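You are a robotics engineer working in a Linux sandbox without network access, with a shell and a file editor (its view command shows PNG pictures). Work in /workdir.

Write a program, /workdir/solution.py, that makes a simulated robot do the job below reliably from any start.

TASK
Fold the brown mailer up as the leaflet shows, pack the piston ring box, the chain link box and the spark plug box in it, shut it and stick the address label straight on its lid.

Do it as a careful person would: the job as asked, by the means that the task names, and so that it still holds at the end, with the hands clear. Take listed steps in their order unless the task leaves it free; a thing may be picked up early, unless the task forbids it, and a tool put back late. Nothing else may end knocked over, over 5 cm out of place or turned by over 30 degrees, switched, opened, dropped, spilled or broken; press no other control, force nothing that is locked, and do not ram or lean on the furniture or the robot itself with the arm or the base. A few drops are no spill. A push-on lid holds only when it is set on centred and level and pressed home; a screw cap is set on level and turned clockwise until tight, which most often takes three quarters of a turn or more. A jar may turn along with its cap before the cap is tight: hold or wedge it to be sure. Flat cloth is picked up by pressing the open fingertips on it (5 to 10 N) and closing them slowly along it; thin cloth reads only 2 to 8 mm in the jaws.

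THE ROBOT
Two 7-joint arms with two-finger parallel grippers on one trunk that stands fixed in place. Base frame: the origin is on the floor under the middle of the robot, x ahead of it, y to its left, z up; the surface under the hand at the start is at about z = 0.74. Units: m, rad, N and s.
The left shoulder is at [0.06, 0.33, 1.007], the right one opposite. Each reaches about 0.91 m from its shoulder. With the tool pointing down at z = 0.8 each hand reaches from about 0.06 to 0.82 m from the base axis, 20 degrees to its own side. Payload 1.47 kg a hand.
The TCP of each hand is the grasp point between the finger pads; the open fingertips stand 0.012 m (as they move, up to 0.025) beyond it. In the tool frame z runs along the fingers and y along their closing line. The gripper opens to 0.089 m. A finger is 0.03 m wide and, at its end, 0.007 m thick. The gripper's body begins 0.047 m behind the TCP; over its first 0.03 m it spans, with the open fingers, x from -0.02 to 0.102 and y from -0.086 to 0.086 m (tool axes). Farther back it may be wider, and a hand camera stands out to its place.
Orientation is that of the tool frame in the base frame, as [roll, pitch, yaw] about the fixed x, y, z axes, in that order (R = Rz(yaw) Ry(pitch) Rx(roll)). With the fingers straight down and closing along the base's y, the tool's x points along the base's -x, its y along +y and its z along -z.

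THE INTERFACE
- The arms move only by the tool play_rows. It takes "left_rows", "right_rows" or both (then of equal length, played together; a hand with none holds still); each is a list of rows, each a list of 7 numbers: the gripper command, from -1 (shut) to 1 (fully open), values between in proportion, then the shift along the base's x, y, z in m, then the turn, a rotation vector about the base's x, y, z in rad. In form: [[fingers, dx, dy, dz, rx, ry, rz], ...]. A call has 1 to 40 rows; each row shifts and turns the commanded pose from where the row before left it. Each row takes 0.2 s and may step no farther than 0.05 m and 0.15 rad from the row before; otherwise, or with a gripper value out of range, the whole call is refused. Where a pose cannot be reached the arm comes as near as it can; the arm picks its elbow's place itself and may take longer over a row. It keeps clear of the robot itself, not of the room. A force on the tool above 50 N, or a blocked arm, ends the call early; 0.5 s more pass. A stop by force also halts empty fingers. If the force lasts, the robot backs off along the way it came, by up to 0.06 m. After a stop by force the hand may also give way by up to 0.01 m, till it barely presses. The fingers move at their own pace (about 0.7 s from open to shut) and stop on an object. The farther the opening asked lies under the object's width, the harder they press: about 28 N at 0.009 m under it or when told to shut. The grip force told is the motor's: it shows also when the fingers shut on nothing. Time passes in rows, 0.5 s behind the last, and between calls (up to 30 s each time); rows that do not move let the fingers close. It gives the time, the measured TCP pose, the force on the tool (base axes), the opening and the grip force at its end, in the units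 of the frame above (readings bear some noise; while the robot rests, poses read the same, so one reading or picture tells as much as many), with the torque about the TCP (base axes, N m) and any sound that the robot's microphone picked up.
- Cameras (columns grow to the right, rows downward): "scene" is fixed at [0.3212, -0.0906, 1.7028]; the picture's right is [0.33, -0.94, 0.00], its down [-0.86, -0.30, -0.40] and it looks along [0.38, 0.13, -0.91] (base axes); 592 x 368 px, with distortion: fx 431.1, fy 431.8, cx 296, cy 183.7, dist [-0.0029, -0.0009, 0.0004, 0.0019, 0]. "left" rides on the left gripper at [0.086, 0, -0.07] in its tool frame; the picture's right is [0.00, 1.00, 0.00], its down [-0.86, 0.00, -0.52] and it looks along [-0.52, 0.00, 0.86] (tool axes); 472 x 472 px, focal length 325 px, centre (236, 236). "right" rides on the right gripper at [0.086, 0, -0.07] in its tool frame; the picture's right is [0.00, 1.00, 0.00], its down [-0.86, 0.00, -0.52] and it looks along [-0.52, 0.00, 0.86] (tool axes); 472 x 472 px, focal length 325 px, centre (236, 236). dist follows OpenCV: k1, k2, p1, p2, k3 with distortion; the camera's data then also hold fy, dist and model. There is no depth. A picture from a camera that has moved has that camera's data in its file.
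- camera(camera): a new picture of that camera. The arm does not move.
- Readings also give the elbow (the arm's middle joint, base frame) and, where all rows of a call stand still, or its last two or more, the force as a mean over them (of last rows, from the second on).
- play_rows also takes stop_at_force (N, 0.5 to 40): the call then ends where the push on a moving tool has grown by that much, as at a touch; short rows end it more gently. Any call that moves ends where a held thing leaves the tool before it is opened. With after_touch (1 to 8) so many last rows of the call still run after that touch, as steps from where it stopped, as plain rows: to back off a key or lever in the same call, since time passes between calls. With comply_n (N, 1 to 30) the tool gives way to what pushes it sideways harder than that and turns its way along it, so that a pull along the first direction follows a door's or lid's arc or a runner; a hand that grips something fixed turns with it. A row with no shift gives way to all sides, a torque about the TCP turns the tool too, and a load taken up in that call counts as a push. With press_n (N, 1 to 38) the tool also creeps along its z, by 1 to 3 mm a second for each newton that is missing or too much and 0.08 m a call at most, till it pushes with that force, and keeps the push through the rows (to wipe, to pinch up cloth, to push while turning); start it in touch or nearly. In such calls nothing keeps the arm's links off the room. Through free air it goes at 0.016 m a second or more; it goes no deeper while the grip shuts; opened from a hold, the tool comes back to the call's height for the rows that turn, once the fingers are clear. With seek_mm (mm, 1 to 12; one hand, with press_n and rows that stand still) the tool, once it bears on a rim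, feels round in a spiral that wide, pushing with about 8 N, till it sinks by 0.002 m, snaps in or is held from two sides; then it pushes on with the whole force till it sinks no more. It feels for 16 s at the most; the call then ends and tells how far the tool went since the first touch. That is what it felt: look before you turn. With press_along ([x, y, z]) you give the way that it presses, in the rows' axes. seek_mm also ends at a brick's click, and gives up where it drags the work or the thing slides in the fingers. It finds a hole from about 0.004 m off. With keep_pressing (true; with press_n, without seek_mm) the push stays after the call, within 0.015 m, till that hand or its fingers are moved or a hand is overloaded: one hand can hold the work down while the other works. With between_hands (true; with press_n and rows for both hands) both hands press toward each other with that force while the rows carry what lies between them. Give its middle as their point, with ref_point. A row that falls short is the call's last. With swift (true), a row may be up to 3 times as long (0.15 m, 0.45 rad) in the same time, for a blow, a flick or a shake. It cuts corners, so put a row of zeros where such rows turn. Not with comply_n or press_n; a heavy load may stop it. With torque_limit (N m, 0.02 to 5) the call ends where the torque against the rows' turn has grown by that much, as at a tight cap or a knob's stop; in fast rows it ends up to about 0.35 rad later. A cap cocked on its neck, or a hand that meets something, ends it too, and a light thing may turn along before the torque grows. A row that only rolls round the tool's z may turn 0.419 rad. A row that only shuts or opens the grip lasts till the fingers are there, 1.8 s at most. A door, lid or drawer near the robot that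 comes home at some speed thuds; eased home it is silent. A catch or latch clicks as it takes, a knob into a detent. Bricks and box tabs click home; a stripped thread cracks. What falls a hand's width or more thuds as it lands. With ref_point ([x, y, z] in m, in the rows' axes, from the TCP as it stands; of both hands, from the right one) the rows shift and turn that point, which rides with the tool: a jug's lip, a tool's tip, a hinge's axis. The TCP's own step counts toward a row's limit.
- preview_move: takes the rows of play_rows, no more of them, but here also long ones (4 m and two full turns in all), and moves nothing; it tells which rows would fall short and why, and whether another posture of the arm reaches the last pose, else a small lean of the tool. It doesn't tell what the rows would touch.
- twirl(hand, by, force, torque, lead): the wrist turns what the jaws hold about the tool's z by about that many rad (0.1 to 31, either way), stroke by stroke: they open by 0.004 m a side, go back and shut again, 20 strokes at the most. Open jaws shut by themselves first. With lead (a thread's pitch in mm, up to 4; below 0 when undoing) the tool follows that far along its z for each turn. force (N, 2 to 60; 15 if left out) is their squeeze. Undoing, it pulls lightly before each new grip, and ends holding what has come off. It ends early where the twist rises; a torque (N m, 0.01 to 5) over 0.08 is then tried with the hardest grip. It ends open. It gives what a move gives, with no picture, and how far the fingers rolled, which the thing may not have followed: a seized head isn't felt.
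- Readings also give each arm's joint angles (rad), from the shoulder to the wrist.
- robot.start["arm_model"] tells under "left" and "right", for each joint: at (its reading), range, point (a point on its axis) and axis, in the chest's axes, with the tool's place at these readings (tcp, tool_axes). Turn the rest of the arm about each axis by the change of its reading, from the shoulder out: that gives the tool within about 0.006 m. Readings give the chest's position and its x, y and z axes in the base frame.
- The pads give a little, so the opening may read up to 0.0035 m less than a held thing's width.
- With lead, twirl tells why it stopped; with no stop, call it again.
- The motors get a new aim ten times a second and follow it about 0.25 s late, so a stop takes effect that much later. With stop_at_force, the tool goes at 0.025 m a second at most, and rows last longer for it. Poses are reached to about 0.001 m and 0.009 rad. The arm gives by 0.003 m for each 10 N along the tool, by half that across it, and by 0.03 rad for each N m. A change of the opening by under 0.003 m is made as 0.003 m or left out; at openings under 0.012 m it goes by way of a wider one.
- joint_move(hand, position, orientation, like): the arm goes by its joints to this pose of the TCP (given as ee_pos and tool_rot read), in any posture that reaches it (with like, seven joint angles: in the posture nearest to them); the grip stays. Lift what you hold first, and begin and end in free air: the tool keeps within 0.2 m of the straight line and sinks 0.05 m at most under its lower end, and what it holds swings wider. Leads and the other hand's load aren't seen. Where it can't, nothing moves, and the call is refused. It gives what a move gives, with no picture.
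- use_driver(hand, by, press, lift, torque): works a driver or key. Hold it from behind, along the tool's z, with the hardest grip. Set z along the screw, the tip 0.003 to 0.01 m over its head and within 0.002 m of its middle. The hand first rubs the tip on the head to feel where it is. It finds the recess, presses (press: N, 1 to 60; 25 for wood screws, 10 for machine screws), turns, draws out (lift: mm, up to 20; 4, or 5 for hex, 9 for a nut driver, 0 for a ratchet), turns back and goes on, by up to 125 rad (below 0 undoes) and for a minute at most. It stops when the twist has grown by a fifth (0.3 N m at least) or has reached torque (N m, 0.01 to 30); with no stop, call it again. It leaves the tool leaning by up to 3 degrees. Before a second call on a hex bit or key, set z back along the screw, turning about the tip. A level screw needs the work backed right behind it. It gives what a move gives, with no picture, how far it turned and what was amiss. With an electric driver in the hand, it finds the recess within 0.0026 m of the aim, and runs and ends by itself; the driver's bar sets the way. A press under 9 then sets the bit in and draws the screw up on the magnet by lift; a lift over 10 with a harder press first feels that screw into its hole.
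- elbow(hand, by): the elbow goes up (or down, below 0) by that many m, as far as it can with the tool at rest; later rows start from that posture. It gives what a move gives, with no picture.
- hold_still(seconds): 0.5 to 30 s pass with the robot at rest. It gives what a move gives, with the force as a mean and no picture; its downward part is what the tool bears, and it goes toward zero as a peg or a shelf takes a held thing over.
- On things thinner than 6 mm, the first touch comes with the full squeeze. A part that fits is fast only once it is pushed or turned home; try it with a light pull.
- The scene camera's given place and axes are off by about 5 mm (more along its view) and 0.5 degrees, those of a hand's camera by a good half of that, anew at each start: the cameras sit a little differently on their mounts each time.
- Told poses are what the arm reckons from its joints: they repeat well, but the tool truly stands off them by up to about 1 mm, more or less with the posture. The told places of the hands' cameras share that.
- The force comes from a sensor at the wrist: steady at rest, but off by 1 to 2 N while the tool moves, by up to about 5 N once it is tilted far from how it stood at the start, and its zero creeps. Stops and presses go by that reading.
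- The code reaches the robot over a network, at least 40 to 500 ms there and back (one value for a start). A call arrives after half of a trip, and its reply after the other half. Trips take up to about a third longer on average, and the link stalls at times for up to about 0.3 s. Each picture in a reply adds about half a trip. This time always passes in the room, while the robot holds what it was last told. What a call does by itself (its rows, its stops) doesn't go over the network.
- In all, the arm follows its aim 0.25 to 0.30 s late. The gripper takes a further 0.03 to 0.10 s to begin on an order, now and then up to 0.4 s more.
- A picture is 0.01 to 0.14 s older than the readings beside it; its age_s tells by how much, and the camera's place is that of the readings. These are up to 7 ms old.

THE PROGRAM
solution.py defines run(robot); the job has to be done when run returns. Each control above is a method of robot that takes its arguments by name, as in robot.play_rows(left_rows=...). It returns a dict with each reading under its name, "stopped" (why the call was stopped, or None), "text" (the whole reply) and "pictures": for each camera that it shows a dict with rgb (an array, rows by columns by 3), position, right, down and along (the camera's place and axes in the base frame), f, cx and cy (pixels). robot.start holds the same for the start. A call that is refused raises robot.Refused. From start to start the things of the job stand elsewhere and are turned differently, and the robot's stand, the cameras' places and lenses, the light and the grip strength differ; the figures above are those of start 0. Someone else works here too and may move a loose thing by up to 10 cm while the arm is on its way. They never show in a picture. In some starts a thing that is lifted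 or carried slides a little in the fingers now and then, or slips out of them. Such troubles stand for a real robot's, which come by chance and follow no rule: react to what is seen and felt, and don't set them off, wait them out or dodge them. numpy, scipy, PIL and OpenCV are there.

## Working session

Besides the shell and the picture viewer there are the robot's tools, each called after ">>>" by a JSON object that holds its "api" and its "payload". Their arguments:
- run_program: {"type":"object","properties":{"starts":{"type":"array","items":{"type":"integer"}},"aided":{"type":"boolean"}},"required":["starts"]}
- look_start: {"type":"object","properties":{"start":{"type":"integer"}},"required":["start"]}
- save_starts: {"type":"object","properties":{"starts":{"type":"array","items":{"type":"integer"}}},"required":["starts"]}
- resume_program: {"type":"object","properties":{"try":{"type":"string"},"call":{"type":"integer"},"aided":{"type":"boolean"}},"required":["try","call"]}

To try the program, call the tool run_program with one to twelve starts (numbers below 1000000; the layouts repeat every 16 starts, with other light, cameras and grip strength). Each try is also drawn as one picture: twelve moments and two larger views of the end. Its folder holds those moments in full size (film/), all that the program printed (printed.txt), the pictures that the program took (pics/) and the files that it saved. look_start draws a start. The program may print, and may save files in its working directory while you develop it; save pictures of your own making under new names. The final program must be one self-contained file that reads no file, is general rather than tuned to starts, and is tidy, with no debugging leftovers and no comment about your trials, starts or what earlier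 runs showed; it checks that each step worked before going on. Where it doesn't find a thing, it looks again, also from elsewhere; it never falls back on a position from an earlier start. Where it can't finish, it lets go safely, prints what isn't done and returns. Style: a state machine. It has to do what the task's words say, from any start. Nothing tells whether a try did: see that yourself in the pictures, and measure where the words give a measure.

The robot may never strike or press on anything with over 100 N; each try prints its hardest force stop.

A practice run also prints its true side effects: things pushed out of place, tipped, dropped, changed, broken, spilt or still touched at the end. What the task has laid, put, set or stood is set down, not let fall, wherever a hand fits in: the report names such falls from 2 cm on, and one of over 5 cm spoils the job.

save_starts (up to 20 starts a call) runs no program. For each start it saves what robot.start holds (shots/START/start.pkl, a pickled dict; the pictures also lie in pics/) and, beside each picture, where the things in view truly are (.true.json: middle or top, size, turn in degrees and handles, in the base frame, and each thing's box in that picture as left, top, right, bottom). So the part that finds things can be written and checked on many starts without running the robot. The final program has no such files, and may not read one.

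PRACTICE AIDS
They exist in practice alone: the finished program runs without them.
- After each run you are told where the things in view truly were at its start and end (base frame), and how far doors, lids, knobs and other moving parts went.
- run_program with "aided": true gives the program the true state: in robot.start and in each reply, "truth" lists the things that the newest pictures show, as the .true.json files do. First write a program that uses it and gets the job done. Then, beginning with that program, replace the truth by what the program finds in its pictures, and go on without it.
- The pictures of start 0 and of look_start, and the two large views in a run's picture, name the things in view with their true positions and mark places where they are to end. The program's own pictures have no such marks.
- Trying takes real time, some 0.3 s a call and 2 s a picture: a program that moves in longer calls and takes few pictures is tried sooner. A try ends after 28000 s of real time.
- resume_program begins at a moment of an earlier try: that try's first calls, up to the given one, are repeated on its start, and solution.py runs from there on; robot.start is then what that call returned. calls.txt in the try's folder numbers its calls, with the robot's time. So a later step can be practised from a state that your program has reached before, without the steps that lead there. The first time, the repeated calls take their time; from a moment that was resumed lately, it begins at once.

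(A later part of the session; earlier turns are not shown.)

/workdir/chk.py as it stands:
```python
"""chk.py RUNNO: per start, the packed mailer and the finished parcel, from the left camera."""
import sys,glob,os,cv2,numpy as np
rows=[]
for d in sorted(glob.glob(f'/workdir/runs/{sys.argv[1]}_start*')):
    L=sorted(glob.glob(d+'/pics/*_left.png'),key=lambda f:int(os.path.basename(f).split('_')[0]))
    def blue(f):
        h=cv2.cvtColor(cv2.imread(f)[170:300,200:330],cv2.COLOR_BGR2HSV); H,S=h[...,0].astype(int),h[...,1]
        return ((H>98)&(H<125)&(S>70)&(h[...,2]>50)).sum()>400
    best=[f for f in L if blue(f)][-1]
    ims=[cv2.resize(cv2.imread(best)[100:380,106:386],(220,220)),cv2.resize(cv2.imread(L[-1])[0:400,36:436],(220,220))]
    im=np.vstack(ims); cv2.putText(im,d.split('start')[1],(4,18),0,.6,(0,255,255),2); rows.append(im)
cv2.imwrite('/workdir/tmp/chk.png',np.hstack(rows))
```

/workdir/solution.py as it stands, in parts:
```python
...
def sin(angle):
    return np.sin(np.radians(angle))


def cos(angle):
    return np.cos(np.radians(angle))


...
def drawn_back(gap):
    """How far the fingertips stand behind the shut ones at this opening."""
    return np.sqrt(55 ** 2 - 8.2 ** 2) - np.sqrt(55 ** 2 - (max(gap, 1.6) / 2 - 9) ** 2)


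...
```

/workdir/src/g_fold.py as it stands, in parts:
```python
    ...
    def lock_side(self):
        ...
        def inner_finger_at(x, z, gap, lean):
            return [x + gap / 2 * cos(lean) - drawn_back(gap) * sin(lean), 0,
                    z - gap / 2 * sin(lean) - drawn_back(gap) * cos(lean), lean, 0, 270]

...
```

>>> {"api": "resume_program", "payload": {"try": "106_start112", "call": 236}}

```text
start 112: the program ran to its end; ended at 591 s after 8 calls; force stops 0; side effects: parcel is still touched; picture: runs/114_start112/film.png
truly, at the start (base frame, m): brown mailer middle [0.573, 0.088, 0.741], turned -115.0 degrees; piston ring box middle [0.814, 0.246, 0.748], turned -128.0 degrees; brown mailer inside top [0.576, 0.086, 0.743], turned -115.0 degrees; chain link box middle [0.562, 0.331, 0.748], turned 168.0 degrees; spark plug box middle [0.79, 0.338, 0.75], turned 3.0 degrees; address label middle [0.71, -0.266, 0.815], turned -100.0 degrees; brown mailer right inner wall middle [0.492, -0.086, 0.741], turned to 0.0 degrees (shut 90.0, open 0.0); brown mailer right front ear middle [0.45, 0.022, 0.741], turned to -0.0 degrees (shut 90.0, open 0.0); brown mailer right wall top middle [0.506, -0.055, 0.741], turned to 0.0 degrees (shut 90.0, open 0.0); brown mailer right outer wall middle [0.521, -0.024, 0.741], turned to -0.0 degrees (shut 90.0, open 0.0); brown mailer left front ear middle [0.543, 0.224, 0.741], turned to -0.0 degrees (shut 90.0, open 0.0); brown mailer front wall middle [0.495, 0.123, 0.741], turned to 0.0 degrees (shut 90.0, open 0.0); new cylinder barrel middle [0.54, 0.478, 0.778], turned -90.0 degrees; brown mailer left outer wall middle [0.624, 0.199, 0.741], turned to -0.0 degrees (shut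 90.0, open 0.0); brown mailer left wall top middle [0.639, 0.23, 0.741], turned to 0.0 degrees (shut 90.0, open 0.0); brown mailer right back ear middle [0.602, -0.049, 0.741], turned to 0.0 degrees (shut 90.0, open 0.0)
truly, at the end (base frame, m): brown mailer middle [0.495, 0.007, 0.741], turned -90.0 degrees; piston ring box middle [0.814, 0.246, 0.748], turned -128.0 degrees; brown mailer inside top [0.499, 0.007, 0.743], turned -90.0 degrees; chain link box middle [0.562, 0.331, 0.748], turned 168.0 degrees; spark plug box middle [0.79, 0.338, 0.75], turned 3.0 degrees; address label middle [0.71, -0.266, 0.815], turned -100.0 degrees; brown mailer front wall middle [0.438, 0.008, 0.773], turned to 84.5 degrees (shut 90.0, open 0.0); brown mailer back wall middle [0.551, 0.007, 0.773], turned to 87.1 degrees (shut 90.0, open 0.0); brown mailer left outer wall middle [0.496, 0.13, 0.742], turned to 0.1 degrees (shut 90.0, open 0.0); brown mailer left front ear middle [0.434, 0.118, 0.771], turned to -12.7 degrees (shut 90.0, open 0.0); brown mailer left back ear middle [0.563, 0.115, 0.771], turned to -30.0 degrees (shut 90.0, open 0.0); brown mailer left wall top middle [0.496, 0.165, 0.742], turned to -0.2 degrees (shut 90.0, open 0.0); brown mailer lid middle [0.585, 0.007, 0.846], turned to -35.0 degrees (shut 90.0, open 0.0); brown mailer right front ear middle [0.462, -0.08, 0.774], turned to 89.9 degrees (shut 90.0, open 0.0); brown mailer right back ear middle [0.527, -0.081, 0.773], turned to 88.4 degrees (shut 90.0, open 0.0); brown mailer left lid wing middle [0.585, 0.11, 0.846], turned to 0.4 degrees (shut 90.0, open 0.0)
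truly, parts that move: brown mailer right inner wall turns from 90 (shut) to 0 (open) degrees: 0 at the start, 0 to 91.5 on the way, 91.5 at the end; brown mailer right front ear turns from 90 (shut) to 0 (open) degrees: -0 at the start, -0 to 89.9 on the way, 89.9 at the end; brown mailer right wall top turns from 90 (shut) to 0 (open) degrees: 0 at the start, 0 to 1.4 on the way, 1.4 at the end; brown mailer right outer wall turns from 90 (shut) to 0 (open) degrees: -0 at the start, -0 to 48 on the way, 48 at the end; brown mailer left front ear turns from 90 (shut) to 0 (open) degrees: -0 at the start, -12.7 to -0 on the way, -12.7 at the end; brown mailer front wall turns from 90 (shut) to 0 (open) degrees: 0 at the start, 0 to 84.5 on the way, 84.5 at the end; brown mailer left outer wall turns from 90 (shut) to 0 (open) degrees: -0 at the start, -0 to 0.1 on the way, 0.1 at the end; brown mailer left wall top turns from 90 (shut) to 0 (open) degrees: 0 at the start, -0.2 to 0 on the way, -0.2 at the end
0.4 ok [-1.189  0.681  1.436  2.325 -0.41   0.661 -2.468]
   back [-1.292  0.408  1.738  2.08  -0.431  1.168 -2.494]
0 ok [-1.194  0.71   1.445  2.32  -0.464  0.675 -2.602]
   back [-1.297  0.401  1.742  2.082 -0.428  1.164 -2.501]
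0.4 ok [-1.19   0.675  1.438  2.328 -0.415  0.658 -2.464]
   back [-1.288  0.41   1.737  2.079 -0.433  1.171 -2.498]
0 ok [-1.194  0.71   1.443  2.321 -0.457  0.67  -2.609]
   back [-1.304  0.396  1.747  2.084 -0.421  1.161 -2.505]
```

```bash
cd /workdir && python3 - <<'E'
p='src/g_fold.py'; s=open(p).read()
old="z - gap / 2 * sin(lean) - drawn_back(gap) * cos(lean), lean, 0, 270]"
new="z - gap / 2 * sin(lean) - drawn_back(gap) * cos(lean), lean, 0, 270 - 0.4 * lean]"
assert s.count(old)==1; open(p,'w').write(s.replace(old,new))
E
cat src/[a-y]_*.py > solution.py && python3 -m py_compile solution.py && cp solution.py final_v3.py && diff final_v2.py solution.py; awk 'length>120' solution.py | wc -l
```

```text
1402c1402
<                     z - gap / 2 * sin(lean) - drawn_back(gap) * cos(lean), lean, 0, 270]
---
>                     z - gap / 2 * sin(lean) - drawn_back(gap) * cos(lean), lean, 0, 270 - 0.4 * lean]
0
```

>>> {"api": "run_program", "payload": {"starts": [128,120,121,122,123,130]}}

```text
start 128: the program ran to its end; ended at 1462 s after 659 calls; force stops 0; side effects: none; picture: runs/115_start128/film.png
truly, at the start (base frame, m): brown mailer middle [0.573, 0.088, 0.741], turned -115.0 degrees; piston ring box middle [0.814, 0.246, 0.748], turned -128.0 degrees; brown mailer inside top [0.576, 0.086, 0.743], turned -115.0 degrees; chain link box middle [0.562, 0.331, 0.748], turned 168.0 degrees; spark plug box middle [0.79, 0.338, 0.75], turned 3.0 degrees; address label middle [0.71, -0.266, 0.815], turned -100.0 degrees; brown mailer left front ear middle [0.543, 0.224, 0.741], turned to -0.0 degrees (shut 90.0, open 0.0); new cylinder barrel middle [0.54, 0.478, 0.778], turned -90.0 degrees; brown mailer left wall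 top middle [0.639, 0.23, 0.741], turned to 0.0 degrees (shut 90.0, open 0.0); brown mailer left outer wall middle [0.624, 0.199, 0.741], turned to -0.0 degrees (shut 90.0, open 0.0); brown mailer front wall middle [0.495, 0.123, 0.741], turned to 0.0 degrees (shut 90.0, open 0.0); brown mailer left inner wall middle [0.653, 0.261, 0.741], turned to 0.0 degrees (shut 90.0, open 0.0); brown mailer right inner wall middle [0.492, -0.086, 0.741], turned to 0.0 degrees (shut 90.0, open 0.0); brown mailer right wall top middle [0.506, -0.055, 0.741], turned to 0.0 degrees (shut 90.0, open 0.0); brown mailer right front ear middle [0.45, 0.022, 0.741], turned to -0.0 degrees (shut 90.0, open 0.0); brown mailer right outer wall middle [0.521, -0.024, 0.741], turned to -0.0 degrees (shut 90.0, open 0.0)
truly, at the end (base frame, m): brown mailer middle [0.513, -0.007, 0.741], turned -90.0 degrees; address label middle [0.51, -0.028, 0.804], turned -91.0 degrees; brown mailer right wall top middle [0.513, -0.095, 0.805], turned to 78.5 degrees (shut 90.0, open 0.0); brown mailer left wall top middle [0.513, 0.081, 0.805], turned to 79.3 degrees (shut 90.0, open 0.0); brown mailer right lid wing middle [0.515, -0.085, 0.779], turned to 94.8 degrees (shut 90.0, open 0.0); brown mailer right outer wall middle [0.513, -0.098, 0.773], turned to 89.7 degrees (shut 90.0, open 0.0); brown mailer left lid wing middle [0.514, 0.07, 0.779], turned to 95.8 degrees (shut 90.0, open 0.0); brown mailer right inner wall middle [0.513, -0.091, 0.775], turned to 100.7 degrees (shut 90.0, open 0.0); brown mailer left outer wall middle [0.513, 0.084, 0.773], turned to 89.7 degrees (shut 90.0, open 0.0); brown mailer left inner wall middle [0.513, 0.077, 0.775], turned to 100.0 degrees (shut 90.0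, open 0.0); brown mailer lid middle [0.514, -0.007, 0.802], turned to 91.5 degrees (shut 90.0, open 0.0); brown mailer back wall middle [0.567, -0.007, 0.773], turned to 91.0 degrees (shut 90.0, open 0.0); brown mailer front wall middle [0.459, -0.007, 0.773], turned to 89.4 degrees (shut 90.0, open 0.0); brown mailer tuck flap middle [0.462, -0.007, 0.772], turned to 88.1 degrees (shut 90.0, open 0.0); label feeder middle [0.756, -0.274, 0.777], turned -100.0 degrees; new cylinder barrel middle [0.54, 0.478, 0.778], turned -90.0 degrees
truly, parts that move: brown mailer left front ear turns from 90 (shut) to 0 (open) degrees: -0 at the start, -27.9 to 152.9 on the way, 89.5 at the end; brown mailer left wall top turns from 90 (shut) to 0 (open) degrees: 0 at the start, -0.8 to 83.5 on the way, 79.3 at the end; brown mailer left outer wall turns from 90 (shut) to 0 (open) degrees: -0 at the start, -0.1 to 90.5 on the way, 89.7 at the end; brown mailer front wall turns from 90 (shut) to 0 (open) degrees: 0 at the start, -2.3 to 147 on the way, 89.4 at the end; brown mailer left inner wall turns from 90 (shut) to 0 (open) degrees: 0 at the start, 0 to 154.6 on the way, 100 at the end; brown mailer right inner wall turns from 90 (shut) to 0 (open) degrees: 0 at the start, 0 to 154.6 on the way, 100.7 at the end; brown mailer right wall top turns from 90 (shut) to 0 (open) degrees: 0 at the start, -0.9 to 81.8 on the way, 78.5 at the end; brown mailer right front ear turns from 90 (shut) to 0 (open) degrees: -0 at the start, -27.9 to 157.6 on the way, 89.5 at the end
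ears: the mailer is not seen as it should be

start 120: the program ran to its end; ended at 1691 s after 682 calls; force stops 1, the hardest at 50 N; side effects: none; picture: runs/115_start120/film.png
truly, at the start (base frame, m): brown mailer middle [0.614, 0.048, 0.741], turned -125.0 degrees; piston ring box middle [0.546, 0.376, 0.748], turned 129.0 degrees; brown mailer inside top [0.617, 0.046, 0.743], turned -125.0 degrees; chain link box middle [0.691, 0.371, 0.748], turned 46.0 degrees; spark plug box middle [0.498, 0.229, 0.75], turned -19.0 degrees; address label middle [0.713, -0.228, 0.815], turned -103.0 degrees; brown mailer right inner wall middle [0.504, -0.109, 0.741], turned to 0.0 degrees (shut 90.0, open 0.0); brown mailer right wall top middle [0.524, -0.081, 0.741], turned to 0.0 degrees (shut 90.0, open 0.0); brown mailer right outer wall middle [0.544, -0.052, 0.741], turned to -0.0 degrees (shut 90.0, open 0.0); brown mailer right front ear middle [0.481, 0.005, 0.741], turned to -0.0 degrees (shut 90.0, open 0.0); brown mailer right back ear middle [0.619, -0.091, 0.741], turned to 0.0 degrees (shut 90.0, open 0.0); brown mailer front wall middle [0.544, 0.097, 0.741], turned to 0.0 degrees (shut 90.0, open 0.0); new cylinder barrel middle [0.49, 0.528, 0.778], turned -90.0 degrees; brown mailer right lid wing middle [0.694, -0.133, 0.741], turned to 0.0 degrees (shut 90.0, open 0.0); brown mailer back wall middle [0.684, -0.001, 0.741], turned to -0.0 degrees (shut 90.0, open 0.0); brown mailer lid middle [0.753, -0.049, 0.741], turned to -0.0 degrees (shut 90.0, open 0.0)
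truly, at the end (base frame, m): brown mailer middle [0.527, -0.007, 0.741], turned -90.0 degrees; address label middle [0.525, -0.027, 0.804], turned -90.0 degrees; brown mailer right wall top middle [0.528, -0.095, 0.805], turned to 79.9 degrees (shut 90.0, open 0.0); brown mailer left wall top middle [0.527, 0.081, 0.805], turned to 81.9 degrees (shut 90.0, open 0.0); brown mailer right lid wing middle [0.529, -0.084, 0.779], turned to 96.1 degrees (shut 90.0, open 0.0); brown mailer left lid wing middle [0.528, 0.071, 0.779], turned to 95.0 degrees (shut 90.0, open 0.0); brown mailer right outer wall middle [0.528, -0.098, 0.773], turned to 89.6 degrees (shut 90.0, open 0.0); brown mailer left outer wall middle [0.527, 0.084, 0.773], turned to 89.6 degrees (shut 90.0, open 0.0); brown mailer right inner wall middle [0.528, -0.091, 0.775], turned to 99.3 degrees (shut 90.0, open 0.0); brown mailer left inner wall middle [0.527, 0.077, 0.774], turned to 97.4 degrees (shut 90.0, open 0.0); brown mailer lid middle [0.528, -0.007, 0.802], turned to 91.5 degrees (shut 90.0, open 0.0); brown mailer back wall middle [0.581, -0.007, 0.773], turned to 91.0 degrees (shut 90.0, open 0.0); brown mailer front wall middle [0.473, -0.007, 0.773], turned to 89.4 degrees (shut 90.0, open 0.0); brown mailer tuck flap middle [0.476, -0.007, 0.772], turned to 88.1 degrees (shut 90.0, open 0.0); label feeder middle [0.758, -0.24, 0.777], turned -103.0 degrees; new cylinder barrel middle [0.49, 0.528, 0.778], turned -90.0 degrees
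truly, parts that move: brown mailer right inner wall turns from 90 (shut) to 0 (open) degrees: 0 at the start, 0 to 154.5 on the way, 99.3 at the end; brown mailer right wall top turns from 90 (shut) to 0 (open) degrees: 0 at the start, 0 to 84.5 on the way, 79.9 at the end; brown mailer right outer wall turns from 90 (shut) to 0 (open) degrees: -0 at the start, -0.1 to 90.5 on the way, 89.6 at the end; brown mailer right front ear turns from 90 (shut) to 0 (open) degrees: -0 at the start, -32.5 to 151.3 on the way, 89.5 at the end; brown mailer right back ear turns from 90 (shut) to 0 (open) degrees: 0 at the start, -56.8 to 151.8 on the way, 89.5 at the end; brown mailer front wall turns from 90 (shut) to 0 (open) degrees: 0 at the start, -2.8 to 148.1 on the way, 89.4 at the end; brown mailer right lid wing turns from 90 (shut) to 0 (open) degrees: 0 at the start, -1 to 161.7 on the way, 96.1 at the end; brown mailer back wall turns from 90 (shut) to 0 (open) degrees: -0 at the start, -0 to 154.6 on the way, 91 at the end
pack: a box has slipped out of the jaws

start 121: the program ran to its end; ended at 1325 s after 618 calls; force stops 0; side effects: none; picture: runs/115_start121/film.png
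truly, at the start (base frame, m): brown mailer middle [0.48, 0.109, 0.741], turned -78.0 degrees; piston ring box middle [0.492, 0.396, 0.748], turned 124.0 degrees; brown mailer inside top [0.484, 0.11, 0.743], turned -78.0 degrees; chain link box middle [0.598, 0.329, 0.748], turned -26.0 degrees; spark plug box middle [0.368, 0.269, 0.75], turned 104.0 degrees; address label middle [0.66, -0.213, 0.815], turned -121.0 degrees; brown mailer right inner wall middle [0.519, -0.078, 0.741], turned to 0.0 degrees (shut 90.0, open 0.0); brown mailer right wall top middle [0.512, -0.045, 0.741], turned to 0.0 degrees (shut 90.0, open 0.0); brown mailer right front ear middle [0.42, -0.017, 0.741], turned to -0.0 degrees (shut 90.0, open 0.0); brown mailer right outer wall middle [0.505, -0.011, 0.741], turned to -0.0 degrees (shut 90.0, open 0.0); new cylinder barrel middle [0.44, 0.528, 0.778], turned -90.0 degrees; brown mailer right back ear middle [0.585, 0.018, 0.741], turned to 0.0 degrees (shut 90.0, open 0.0); brown mailer front wall middle [0.396, 0.092, 0.741], turned to 0.0 degrees (shut 90.0, open 0.0); new cylinder head middle [0.567, 0.528, 0.766], turned -90.0 degrees; brown mailer back wall middle [0.563, 0.127, 0.741], turned to -0.0 degrees (shut 90.0, open 0.0); brown mailer right lid wing middle [0.667, 0.044, 0.741], turned to 0.0 degrees (shut 90.0, open 0.0)
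truly, at the end (base frame, m): brown mailer middle [0.525, 0.023, 0.741], turned -90.0 degrees; address label middle [0.522, 0.003, 0.804], turned -90.0 degrees; brown mailer right wall top middle [0.526, -0.065, 0.805], turned to 79.2 degrees (shut 90.0, open 0.0); brown mailer left wall top middle [0.524, 0.111, 0.805], turned to 78.5 degrees (shut 90.0, open 0.0); brown mailer right lid wing middle [0.527, -0.054, 0.779], turned to 96.1 degrees (shut 90.0, open 0.0); brown mailer right outer wall middle [0.526, -0.068, 0.773], turned to 89.7 degrees (shut 90.0, open 0.0); brown mailer left lid wing middle [0.526, 0.101, 0.779], turned to 93.7 degrees (shut 90.0, open 0.0); brown mailer right inner wall middle [0.526, -0.061, 0.775], turned to 100.0 degrees (shut 90.0, open 0.0); brown mailer left outer wall middle [0.524, 0.114, 0.773], turned to 89.7 degrees (shut 90.0, open 0.0); brown mailer left inner wall middle [0.524, 0.107, 0.775], turned to 100.7 degrees (shut 90.0, open 0.0); brown mailer lid middle [0.525, 0.023, 0.802], turned to 91.5 degrees (shut 90.0, open 0.0); brown mailer back wall middle [0.578, 0.024, 0.773], turned to 91.0 degrees (shut 90.0, open 0.0); label feeder middle [0.701, -0.238, 0.777], turned -121.0 degrees; brown mailer front wall middle [0.471, 0.023, 0.773], turned to 89.4 degrees (shut 90.0, open 0.0); brown mailer tuck flap middle [0.474, 0.023, 0.772], turned to 88.1 degrees (shut 90.0, open 0.0); new cylinder barrel middle [0.44, 0.528, 0.778], turned -90.0 degrees
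truly, parts that move: brown mailer right inner wall turns from 90 (shut) to 0 (open) degrees: 0 at the start, 0 to 154.7 on the way, 100 at the end; brown mailer right wall top turns from 90 (shut) to 0 (open) degrees: 0 at the start, -0.9 to 82.8 on the way, 79.2 at the end; brown mailer right front ear turns from 90 (shut) to 0 (open) degrees: -0 at the start, -31.2 to 153.3 on the way, 89.5 at the end; brown mailer right outer wall turns from 90 (shut) to 0 (open) degrees: -0 at the start, -0.1 to 90.5 on the way, 89.7 at the end; brown mailer right back ear turns from 90 (shut) to 0 (open) degrees: 0 at the start, -54.3 to 150.7 on the way, 89.5 at the end; brown mailer front wall turns from 90 (shut) to 0 (open) degrees: 0 at the start, 0 to 147.8 on the way, 89.4 at the end; brown mailer back wall turns from 90 (shut) to 0 (open) degrees: -0 at the start, -0 to 153.9 on the way, 91 at the end; brown mailer right lid wing turns from 90 (shut) to 0 (open) degrees: 0 at the start, -0.9 to 162.4 on the way, 96.1 at the end

start 122: the program ran to its end; ended at 1415 s after 659 calls; force stops 0; side effects: none; picture: runs/115_start122/film.png
truly, at the start (base frame, m): brown mailer middle [0.562, -0.09, 0.741], turned -113.0 degrees; piston ring box middle [0.608, 0.224, 0.748], turned -38.0 degrees; brown mailer inside top [0.566, -0.092, 0.743], turned -113.0 degrees; chain link box middle [0.701, 0.303, 0.748], turned -83.0 degrees; spark plug box middle [0.772, 0.105, 0.75], turned -34.0 degrees; address label middle [0.534, -0.377, 0.815], turned -95.0 degrees; brown mailer right front ear middle [0.441, -0.16, 0.741], turned to -0.0 degrees (shut 90.0, open 0.0); brown mailer left front ear middle [0.528, 0.045, 0.741], turned to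 -0.0 degrees (shut 90.0, open 0.0); brown mailer right outer wall middle [0.514, -0.203, 0.741], turned to -0.0 degrees (shut 90.0, open 0.0); brown mailer right wall top middle [0.5, -0.235, 0.741], turned to 0.0 degrees (shut 90.0, open 0.0); brown mailer right inner wall middle [0.487, -0.266, 0.741], turned to 0.0 degrees (shut 90.0, open 0.0); new cylinder barrel middle [0.49, 0.428, 0.778], turned -90.0 degrees; brown mailer front wall middle [0.484, -0.057, 0.741], turned to 0.0 degrees (shut 90.0, open 0.0); brown mailer left inner wall middle [0.637, 0.086, 0.741], turned to 0.0 degrees (shut 90.0, open 0.0); brown mailer left wall top middle [0.624, 0.055, 0.741], turned to 0.0 degrees (shut 90.0, open 0.0); brown mailer right back ear middle [0.596, -0.225, 0.741], turned to 0.0 degrees (shut 90.0, open 0.0)
truly, at the end (base frame, m): brown mailer middle [0.528, -0.008, 0.741], turned -90.0 degrees; address label middle [0.523, -0.028, 0.804], turned -91.0 degrees; brown mailer right wall top middle [0.528, -0.096, 0.805], turned to 77.1 degrees (shut 90.0, open 0.0); brown mailer left wall top middle [0.527, 0.079, 0.805], turned to 80.1 degrees (shut 90.0, open 0.0); brown mailer right lid wing middle [0.529, -0.085, 0.779], turned to 95.9 degrees (shut 90.0, open 0.0); brown mailer left lid wing middle [0.529, 0.069, 0.779], turned to 95.5 degrees (shut 90.0, open 0.0); brown mailer right outer wall middle [0.528, -0.099, 0.773], turned to 89.7 degrees (shut 90.0, open 0.0); brown mailer left outer wall middle [0.527, 0.083, 0.773], turned to 89.6 degrees (shut 90.0, open 0.0); brown mailer right inner wall middle [0.528, -0.092, 0.775], turned to 102.1 degrees (shut 90.0, open 0.0); brown mailer left inner wall middle [0.527, 0.076, 0.775], turned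 to 99.2 degrees (shut 90.0, open 0.0); brown mailer lid middle [0.528, -0.008, 0.802], turned to 91.5 degrees (shut 90.0, open 0.0); brown mailer back wall middle [0.581, -0.008, 0.773], turned to 91.0 degrees (shut 90.0, open 0.0); brown mailer front wall middle [0.473, -0.008, 0.773], turned to 89.4 degrees (shut 90.0, open 0.0); brown mailer tuck flap middle [0.476, -0.008, 0.772], turned to 88.1 degrees (shut 90.0, open 0.0); label feeder middle [0.579, -0.382, 0.777], turned -94.0 degrees; new cylinder barrel middle [0.49, 0.428, 0.778], turned -90.0 degrees
truly, parts that move: brown mailer right front ear turns from 90 (shut) to 0 (open) degrees: -0 at the start, -35.4 to 150.1 on the way, 89.5 at the end; brown mailer left front ear turns from 90 (shut) to 0 (open) degrees: -0 at the start, -35.4 to 153.6 on the way, 89.5 at the end; brown mailer right outer wall turns from 90 (shut) to 0 (open) degrees: -0 at the start, -0.1 to 90.5 on the way, 89.7 at the end; brown mailer right wall top turns from 90 (shut) to 0 (open) degrees: 0 at the start, 0 to 84.7 on the way, 77.1 at the end; brown mailer right inner wall turns from 90 (shut) to 0 (open) degrees: 0 at the start, 0 to 154.5 on the way, 102.1 at the end; brown mailer front wall turns from 90 (shut) to 0 (open) degrees: 0 at the start, -2.3 to 148.8 on the way, 89.4 at the end; brown mailer left inner wall turns from 90 (shut) to 0 (open) degrees: 0 at the start, 0 to 154.5 on the way, 99.2 at the end; brown mailer left wall top turns from 90 (shut) to 0 (open) degrees: 0 at the start, -0.2 to 84.6 on the way, 80.1 at the end

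start 123: the program ran to its end; ended at 1365 s after 643 calls; force stops 0; side effects: none; picture: runs/115_start123/film.png
truly, at the start (base frame, m): brown mailer middle [0.572, -0.012, 0.741], turned -108.0 degrees; piston ring box middle [0.441, 0.128, 0.748], turned 5.0 degrees; brown mailer inside top [0.576, -0.014, 0.743], turned -108.0 degrees; chain link box middle [0.497, 0.273, 0.748], turned 74.0 degrees; spark plug box middle [0.736, 0.283, 0.75], turned 40.0 degrees; address label middle [0.642, -0.333, 0.815], turned -122.0 degrees; new cylinder barrel middle [0.49, 0.428, 0.778], turned -90.0 degrees; brown mailer right front ear middle [0.457, -0.091, 0.741], turned to -0.0 degrees (shut 90.0, open 0.0); brown mailer right inner wall middle [0.511, -0.194, 0.741], turned to 0.0 degrees (shut 90.0, open 0.0); brown mailer right wall top middle [0.522, -0.162, 0.741], turned to 0.0 degrees (shut 90.0, open 0.0); brown mailer right outer wall middle [0.533, -0.129, 0.741], turned to -0.0 degrees (shut 90.0, open 0.0); brown mailer left front ear middle [0.527, 0.12, 0.741], turned to -0.0 degrees (shut 90.0, open 0.0); new cylinder head middle [0.617, 0.428, 0.766], turned -90.0 degrees; brown mailer front wall middle [0.491, 0.015, 0.741], turned to 0.0 degrees (shut 90.0, open 0.0); brown mailer right back ear middle [0.616, -0.144, 0.741], turned to 0.0 degrees (shut 90.0, open 0.0); brown mailer left inner wall middle [0.632, 0.169, 0.741], turned to 0.0 degrees (shut 90.0, open 0.0)
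truly, at the end (base frame, m): brown mailer middle [0.526, -0.008, 0.741], turned -90.0 degrees; address label middle [0.525, -0.027, 0.804], turned -91.0 degrees; brown mailer left wall top middle [0.526, 0.08, 0.805], turned to 79.2 degrees (shut 90.0, open 0.0); brown mailer right wall top middle [0.526, -0.096, 0.805], turned to 81.4 degrees (shut 90.0, open 0.0); brown mailer left lid wing middle [0.527, 0.071, 0.779], turned to 92.7 degrees (shut 90.0, open 0.0); brown mailer left outer wall middle [0.526, 0.083, 0.773], turned to 89.7 degrees (shut 90.0, open 0.0); brown mailer right lid wing middle [0.527, -0.085, 0.779], turned to 96.8 degrees (shut 90.0, open 0.0); brown mailer right outer wall middle [0.526, -0.099, 0.773], turned to 89.6 degrees (shut 90.0, open 0.0); brown mailer left inner wall middle [0.526, 0.076, 0.775], turned to 100.0 degrees (shut 90.0, open 0.0); brown mailer right inner wall middle [0.526, -0.092, 0.775], turned to 97.9 degrees (shut 90.0, open 0.0); brown mailer lid middle [0.527, -0.008, 0.802], turned to 91.5 degrees (shut 90.0, open 0.0); brown mailer back wall middle [0.58, -0.008, 0.773], turned to 91.0 degrees (shut 90.0, open 0.0); brown mailer front wall middle [0.472, -0.008, 0.773], turned to 89.3 degrees (shut 90.0, open 0.0); brown mailer tuck flap middle [0.475, -0.008, 0.772], turned to 88.1 degrees (shut 90.0, open 0.0); label feeder middle [0.682, -0.356, 0.777], turned -124.0 degrees; new cylinder barrel middle [0.49, 0.428, 0.778], turned -90.0 degrees
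truly, parts that move: brown mailer right front ear turns from 90 (shut) to 0 (open) degrees: -0 at the start, -38.5 to 150.5 on the way, 89.5 at the end; brown mailer right inner wall turns from 90 (shut) to 0 (open) degrees: 0 at the start, 0 to 154.6 on the way, 97.9 at the end; brown mailer right wall top turns from 90 (shut) to 0 (open) degrees: 0 at the start, 0 to 84.7 on the way, 81.4 at the end; brown mailer right outer wall turns from 90 (shut) to 0 (open) degrees: -0 at the start, -0.1 to 90.5 on the way, 89.6 at the end; brown mailer left front ear turns from 90 (shut) to 0 (open) degrees: -0 at the start, -38.5 to 150.8 on the way, 89.5 at the end; brown mailer front wall turns from 90 (shut) to 0 (open) degrees: 0 at the start, -3.4 to 149.5 on the way, 89.3 at the end; brown mailer right back ear turns from 90 (shut) to 0 (open) degrees: 0 at the start, -50.2 to 151.6 on the way, 89.5 at the end; brown mailer left inner wall turns from 90 (shut) to 0 (open) degrees: 0 at the start, 0 to 154.5 on the way, 100 at the end

start 130: the program ran to its end; ended at 1494 s after 711 calls; force stops 0; side effects: none; picture: runs/115_start130/film.png
truly, at the start (base frame, m): brown mailer middle [0.335, -0.14, 0.741], turned -88.0 degrees; piston ring box middle [0.631, -0.004, 0.748], turned 128.0 degrees; brown mailer inside top [0.339, -0.14, 0.743], turned -88.0 degrees; chain link box middle [0.602, 0.131, 0.748], turned 57.0 degrees; spark plug box middle [0.347, 0.248, 0.75], turned 26.0 degrees; address label middle [0.588, -0.335, 0.815], turned -90.0 degrees; new cylinder head middle [0.467, 0.378, 0.766], turned -90.0 degrees; brown mailer left inner wall middle [0.329, 0.051, 0.741], turned to 0.0 degrees (shut 90.0, open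 0.0); brown mailer right back ear middle [0.422, -0.249, 0.741], turned to 0.0 degrees (shut 90.0, open 0.0); brown mailer right lid wing middle [0.507, -0.238, 0.741], turned to 0.0 degrees (shut 90.0, open 0.0); new cylinder barrel middle [0.34, 0.378, 0.778], turned -90.0 degrees; label feeder middle [0.636, -0.335, 0.777], turned -90.0 degrees; brown mailer left wall top middle [0.33, 0.017, 0.741], turned to 0.0 degrees (shut 90.0, open 0.0); brown mailer left back ear middle [0.416, -0.026, 0.741], turned to 0.0 degrees (shut 90.0, open 0.0); brown mailer right inner wall middle [0.34, -0.332, 0.741], turned to 0.0 degrees (shut 90.0, open 0.0); brown mailer right wall top middle [0.339, -0.297, 0.741], turned to 0.0 degrees (shut 90.0, open 0.0)
truly, at the end (base frame, m): brown mailer middle [0.522, 0.012, 0.741], turned -90.0 degrees; address label middle [0.521, -0.008, 0.804], turned -91.0 degrees; brown mailer right wall top middle [0.522, -0.076, 0.805], turned to 81.5 degrees (shut 90.0, open 0.0); brown mailer left wall top middle [0.522, 0.099, 0.805], turned to 79.2 degrees (shut 90.0, open 0.0); brown mailer right lid wing middle [0.524, -0.066, 0.779], turned to 94.4 degrees (shut 90.0, open 0.0); brown mailer left lid wing middle [0.523, 0.089, 0.779], turned to 93.9 degrees (shut 90.0, open 0.0); brown mailer right outer wall middle [0.522, -0.079, 0.773], turned to 89.6 degrees (shut 90.0, open 0.0); brown mailer left outer wall middle [0.522, 0.103, 0.773], turned to 89.7 degrees (shut 90.0, open 0.0); brown mailer right inner wall middle [0.522, -0.072, 0.775], turned to 97.8 degrees (shut 90.0, open 0.0); brown mailer left inner wall middle [0.522, 0.095, 0.775], turned to 100.0 degrees (shut 90.0, open 0.0); brown mailer lid middle [0.522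, 0.012, 0.802], turned to 91.5 degrees (shut 90.0, open 0.0); brown mailer back wall middle [0.575, 0.012, 0.773], turned to 91.0 degrees (shut 90.0, open 0.0); brown mailer front wall middle [0.468, 0.011, 0.773], turned to 89.4 degrees (shut 90.0, open 0.0); brown mailer tuck flap middle [0.471, 0.011, 0.772], turned to 88.1 degrees (shut 90.0, open 0.0); label feeder middle [0.633, -0.336, 0.777], turned -91.0 degrees; new cylinder head middle [0.467, 0.378, 0.766], turned -90.0 degrees
truly, parts that move: brown mailer left inner wall turns from 90 (shut) to 0 (open) degrees: 0 at the start, 0 to 154.5 on the way, 100 at the end; brown mailer right back ear turns from 90 (shut) to 0 (open) degrees: 0 at the start, -55.1 to 152.7 on the way, 89.5 at the end; brown mailer right lid wing turns from 90 (shut) to 0 (open) degrees: 0 at the start, 0 to 159.3 on the way, 94.4 at the end; brown mailer left wall top turns from 90 (shut) to 0 (open) degrees: 0 at the start, -0.2 to 84.6 on the way, 79.2 at the end; brown mailer left back ear turns from 90 (shut) to 0 (open) degrees: 0 at the start, -55.1 to 151.9 on the way, 89.5 at the end; brown mailer right inner wall turns from 90 (shut) to 0 (open) degrees: 0 at the start, 0 to 154.4 on the way, 97.8 at the end; brown mailer right wall top turns from 90 (shut) to 0 (open) degrees: 0 at the start, 0 to 84.9 on the way, 81.5 at the end; brown mailer back wall turns from 90 (shut) to 0 (open) degrees: -0 at the start, -0 to 154.1 on the way, 91 at the end
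ears: the mailer was moved
```

```bash
cd /workdir && python3 chk.py 115
```

```text
(no output)
```

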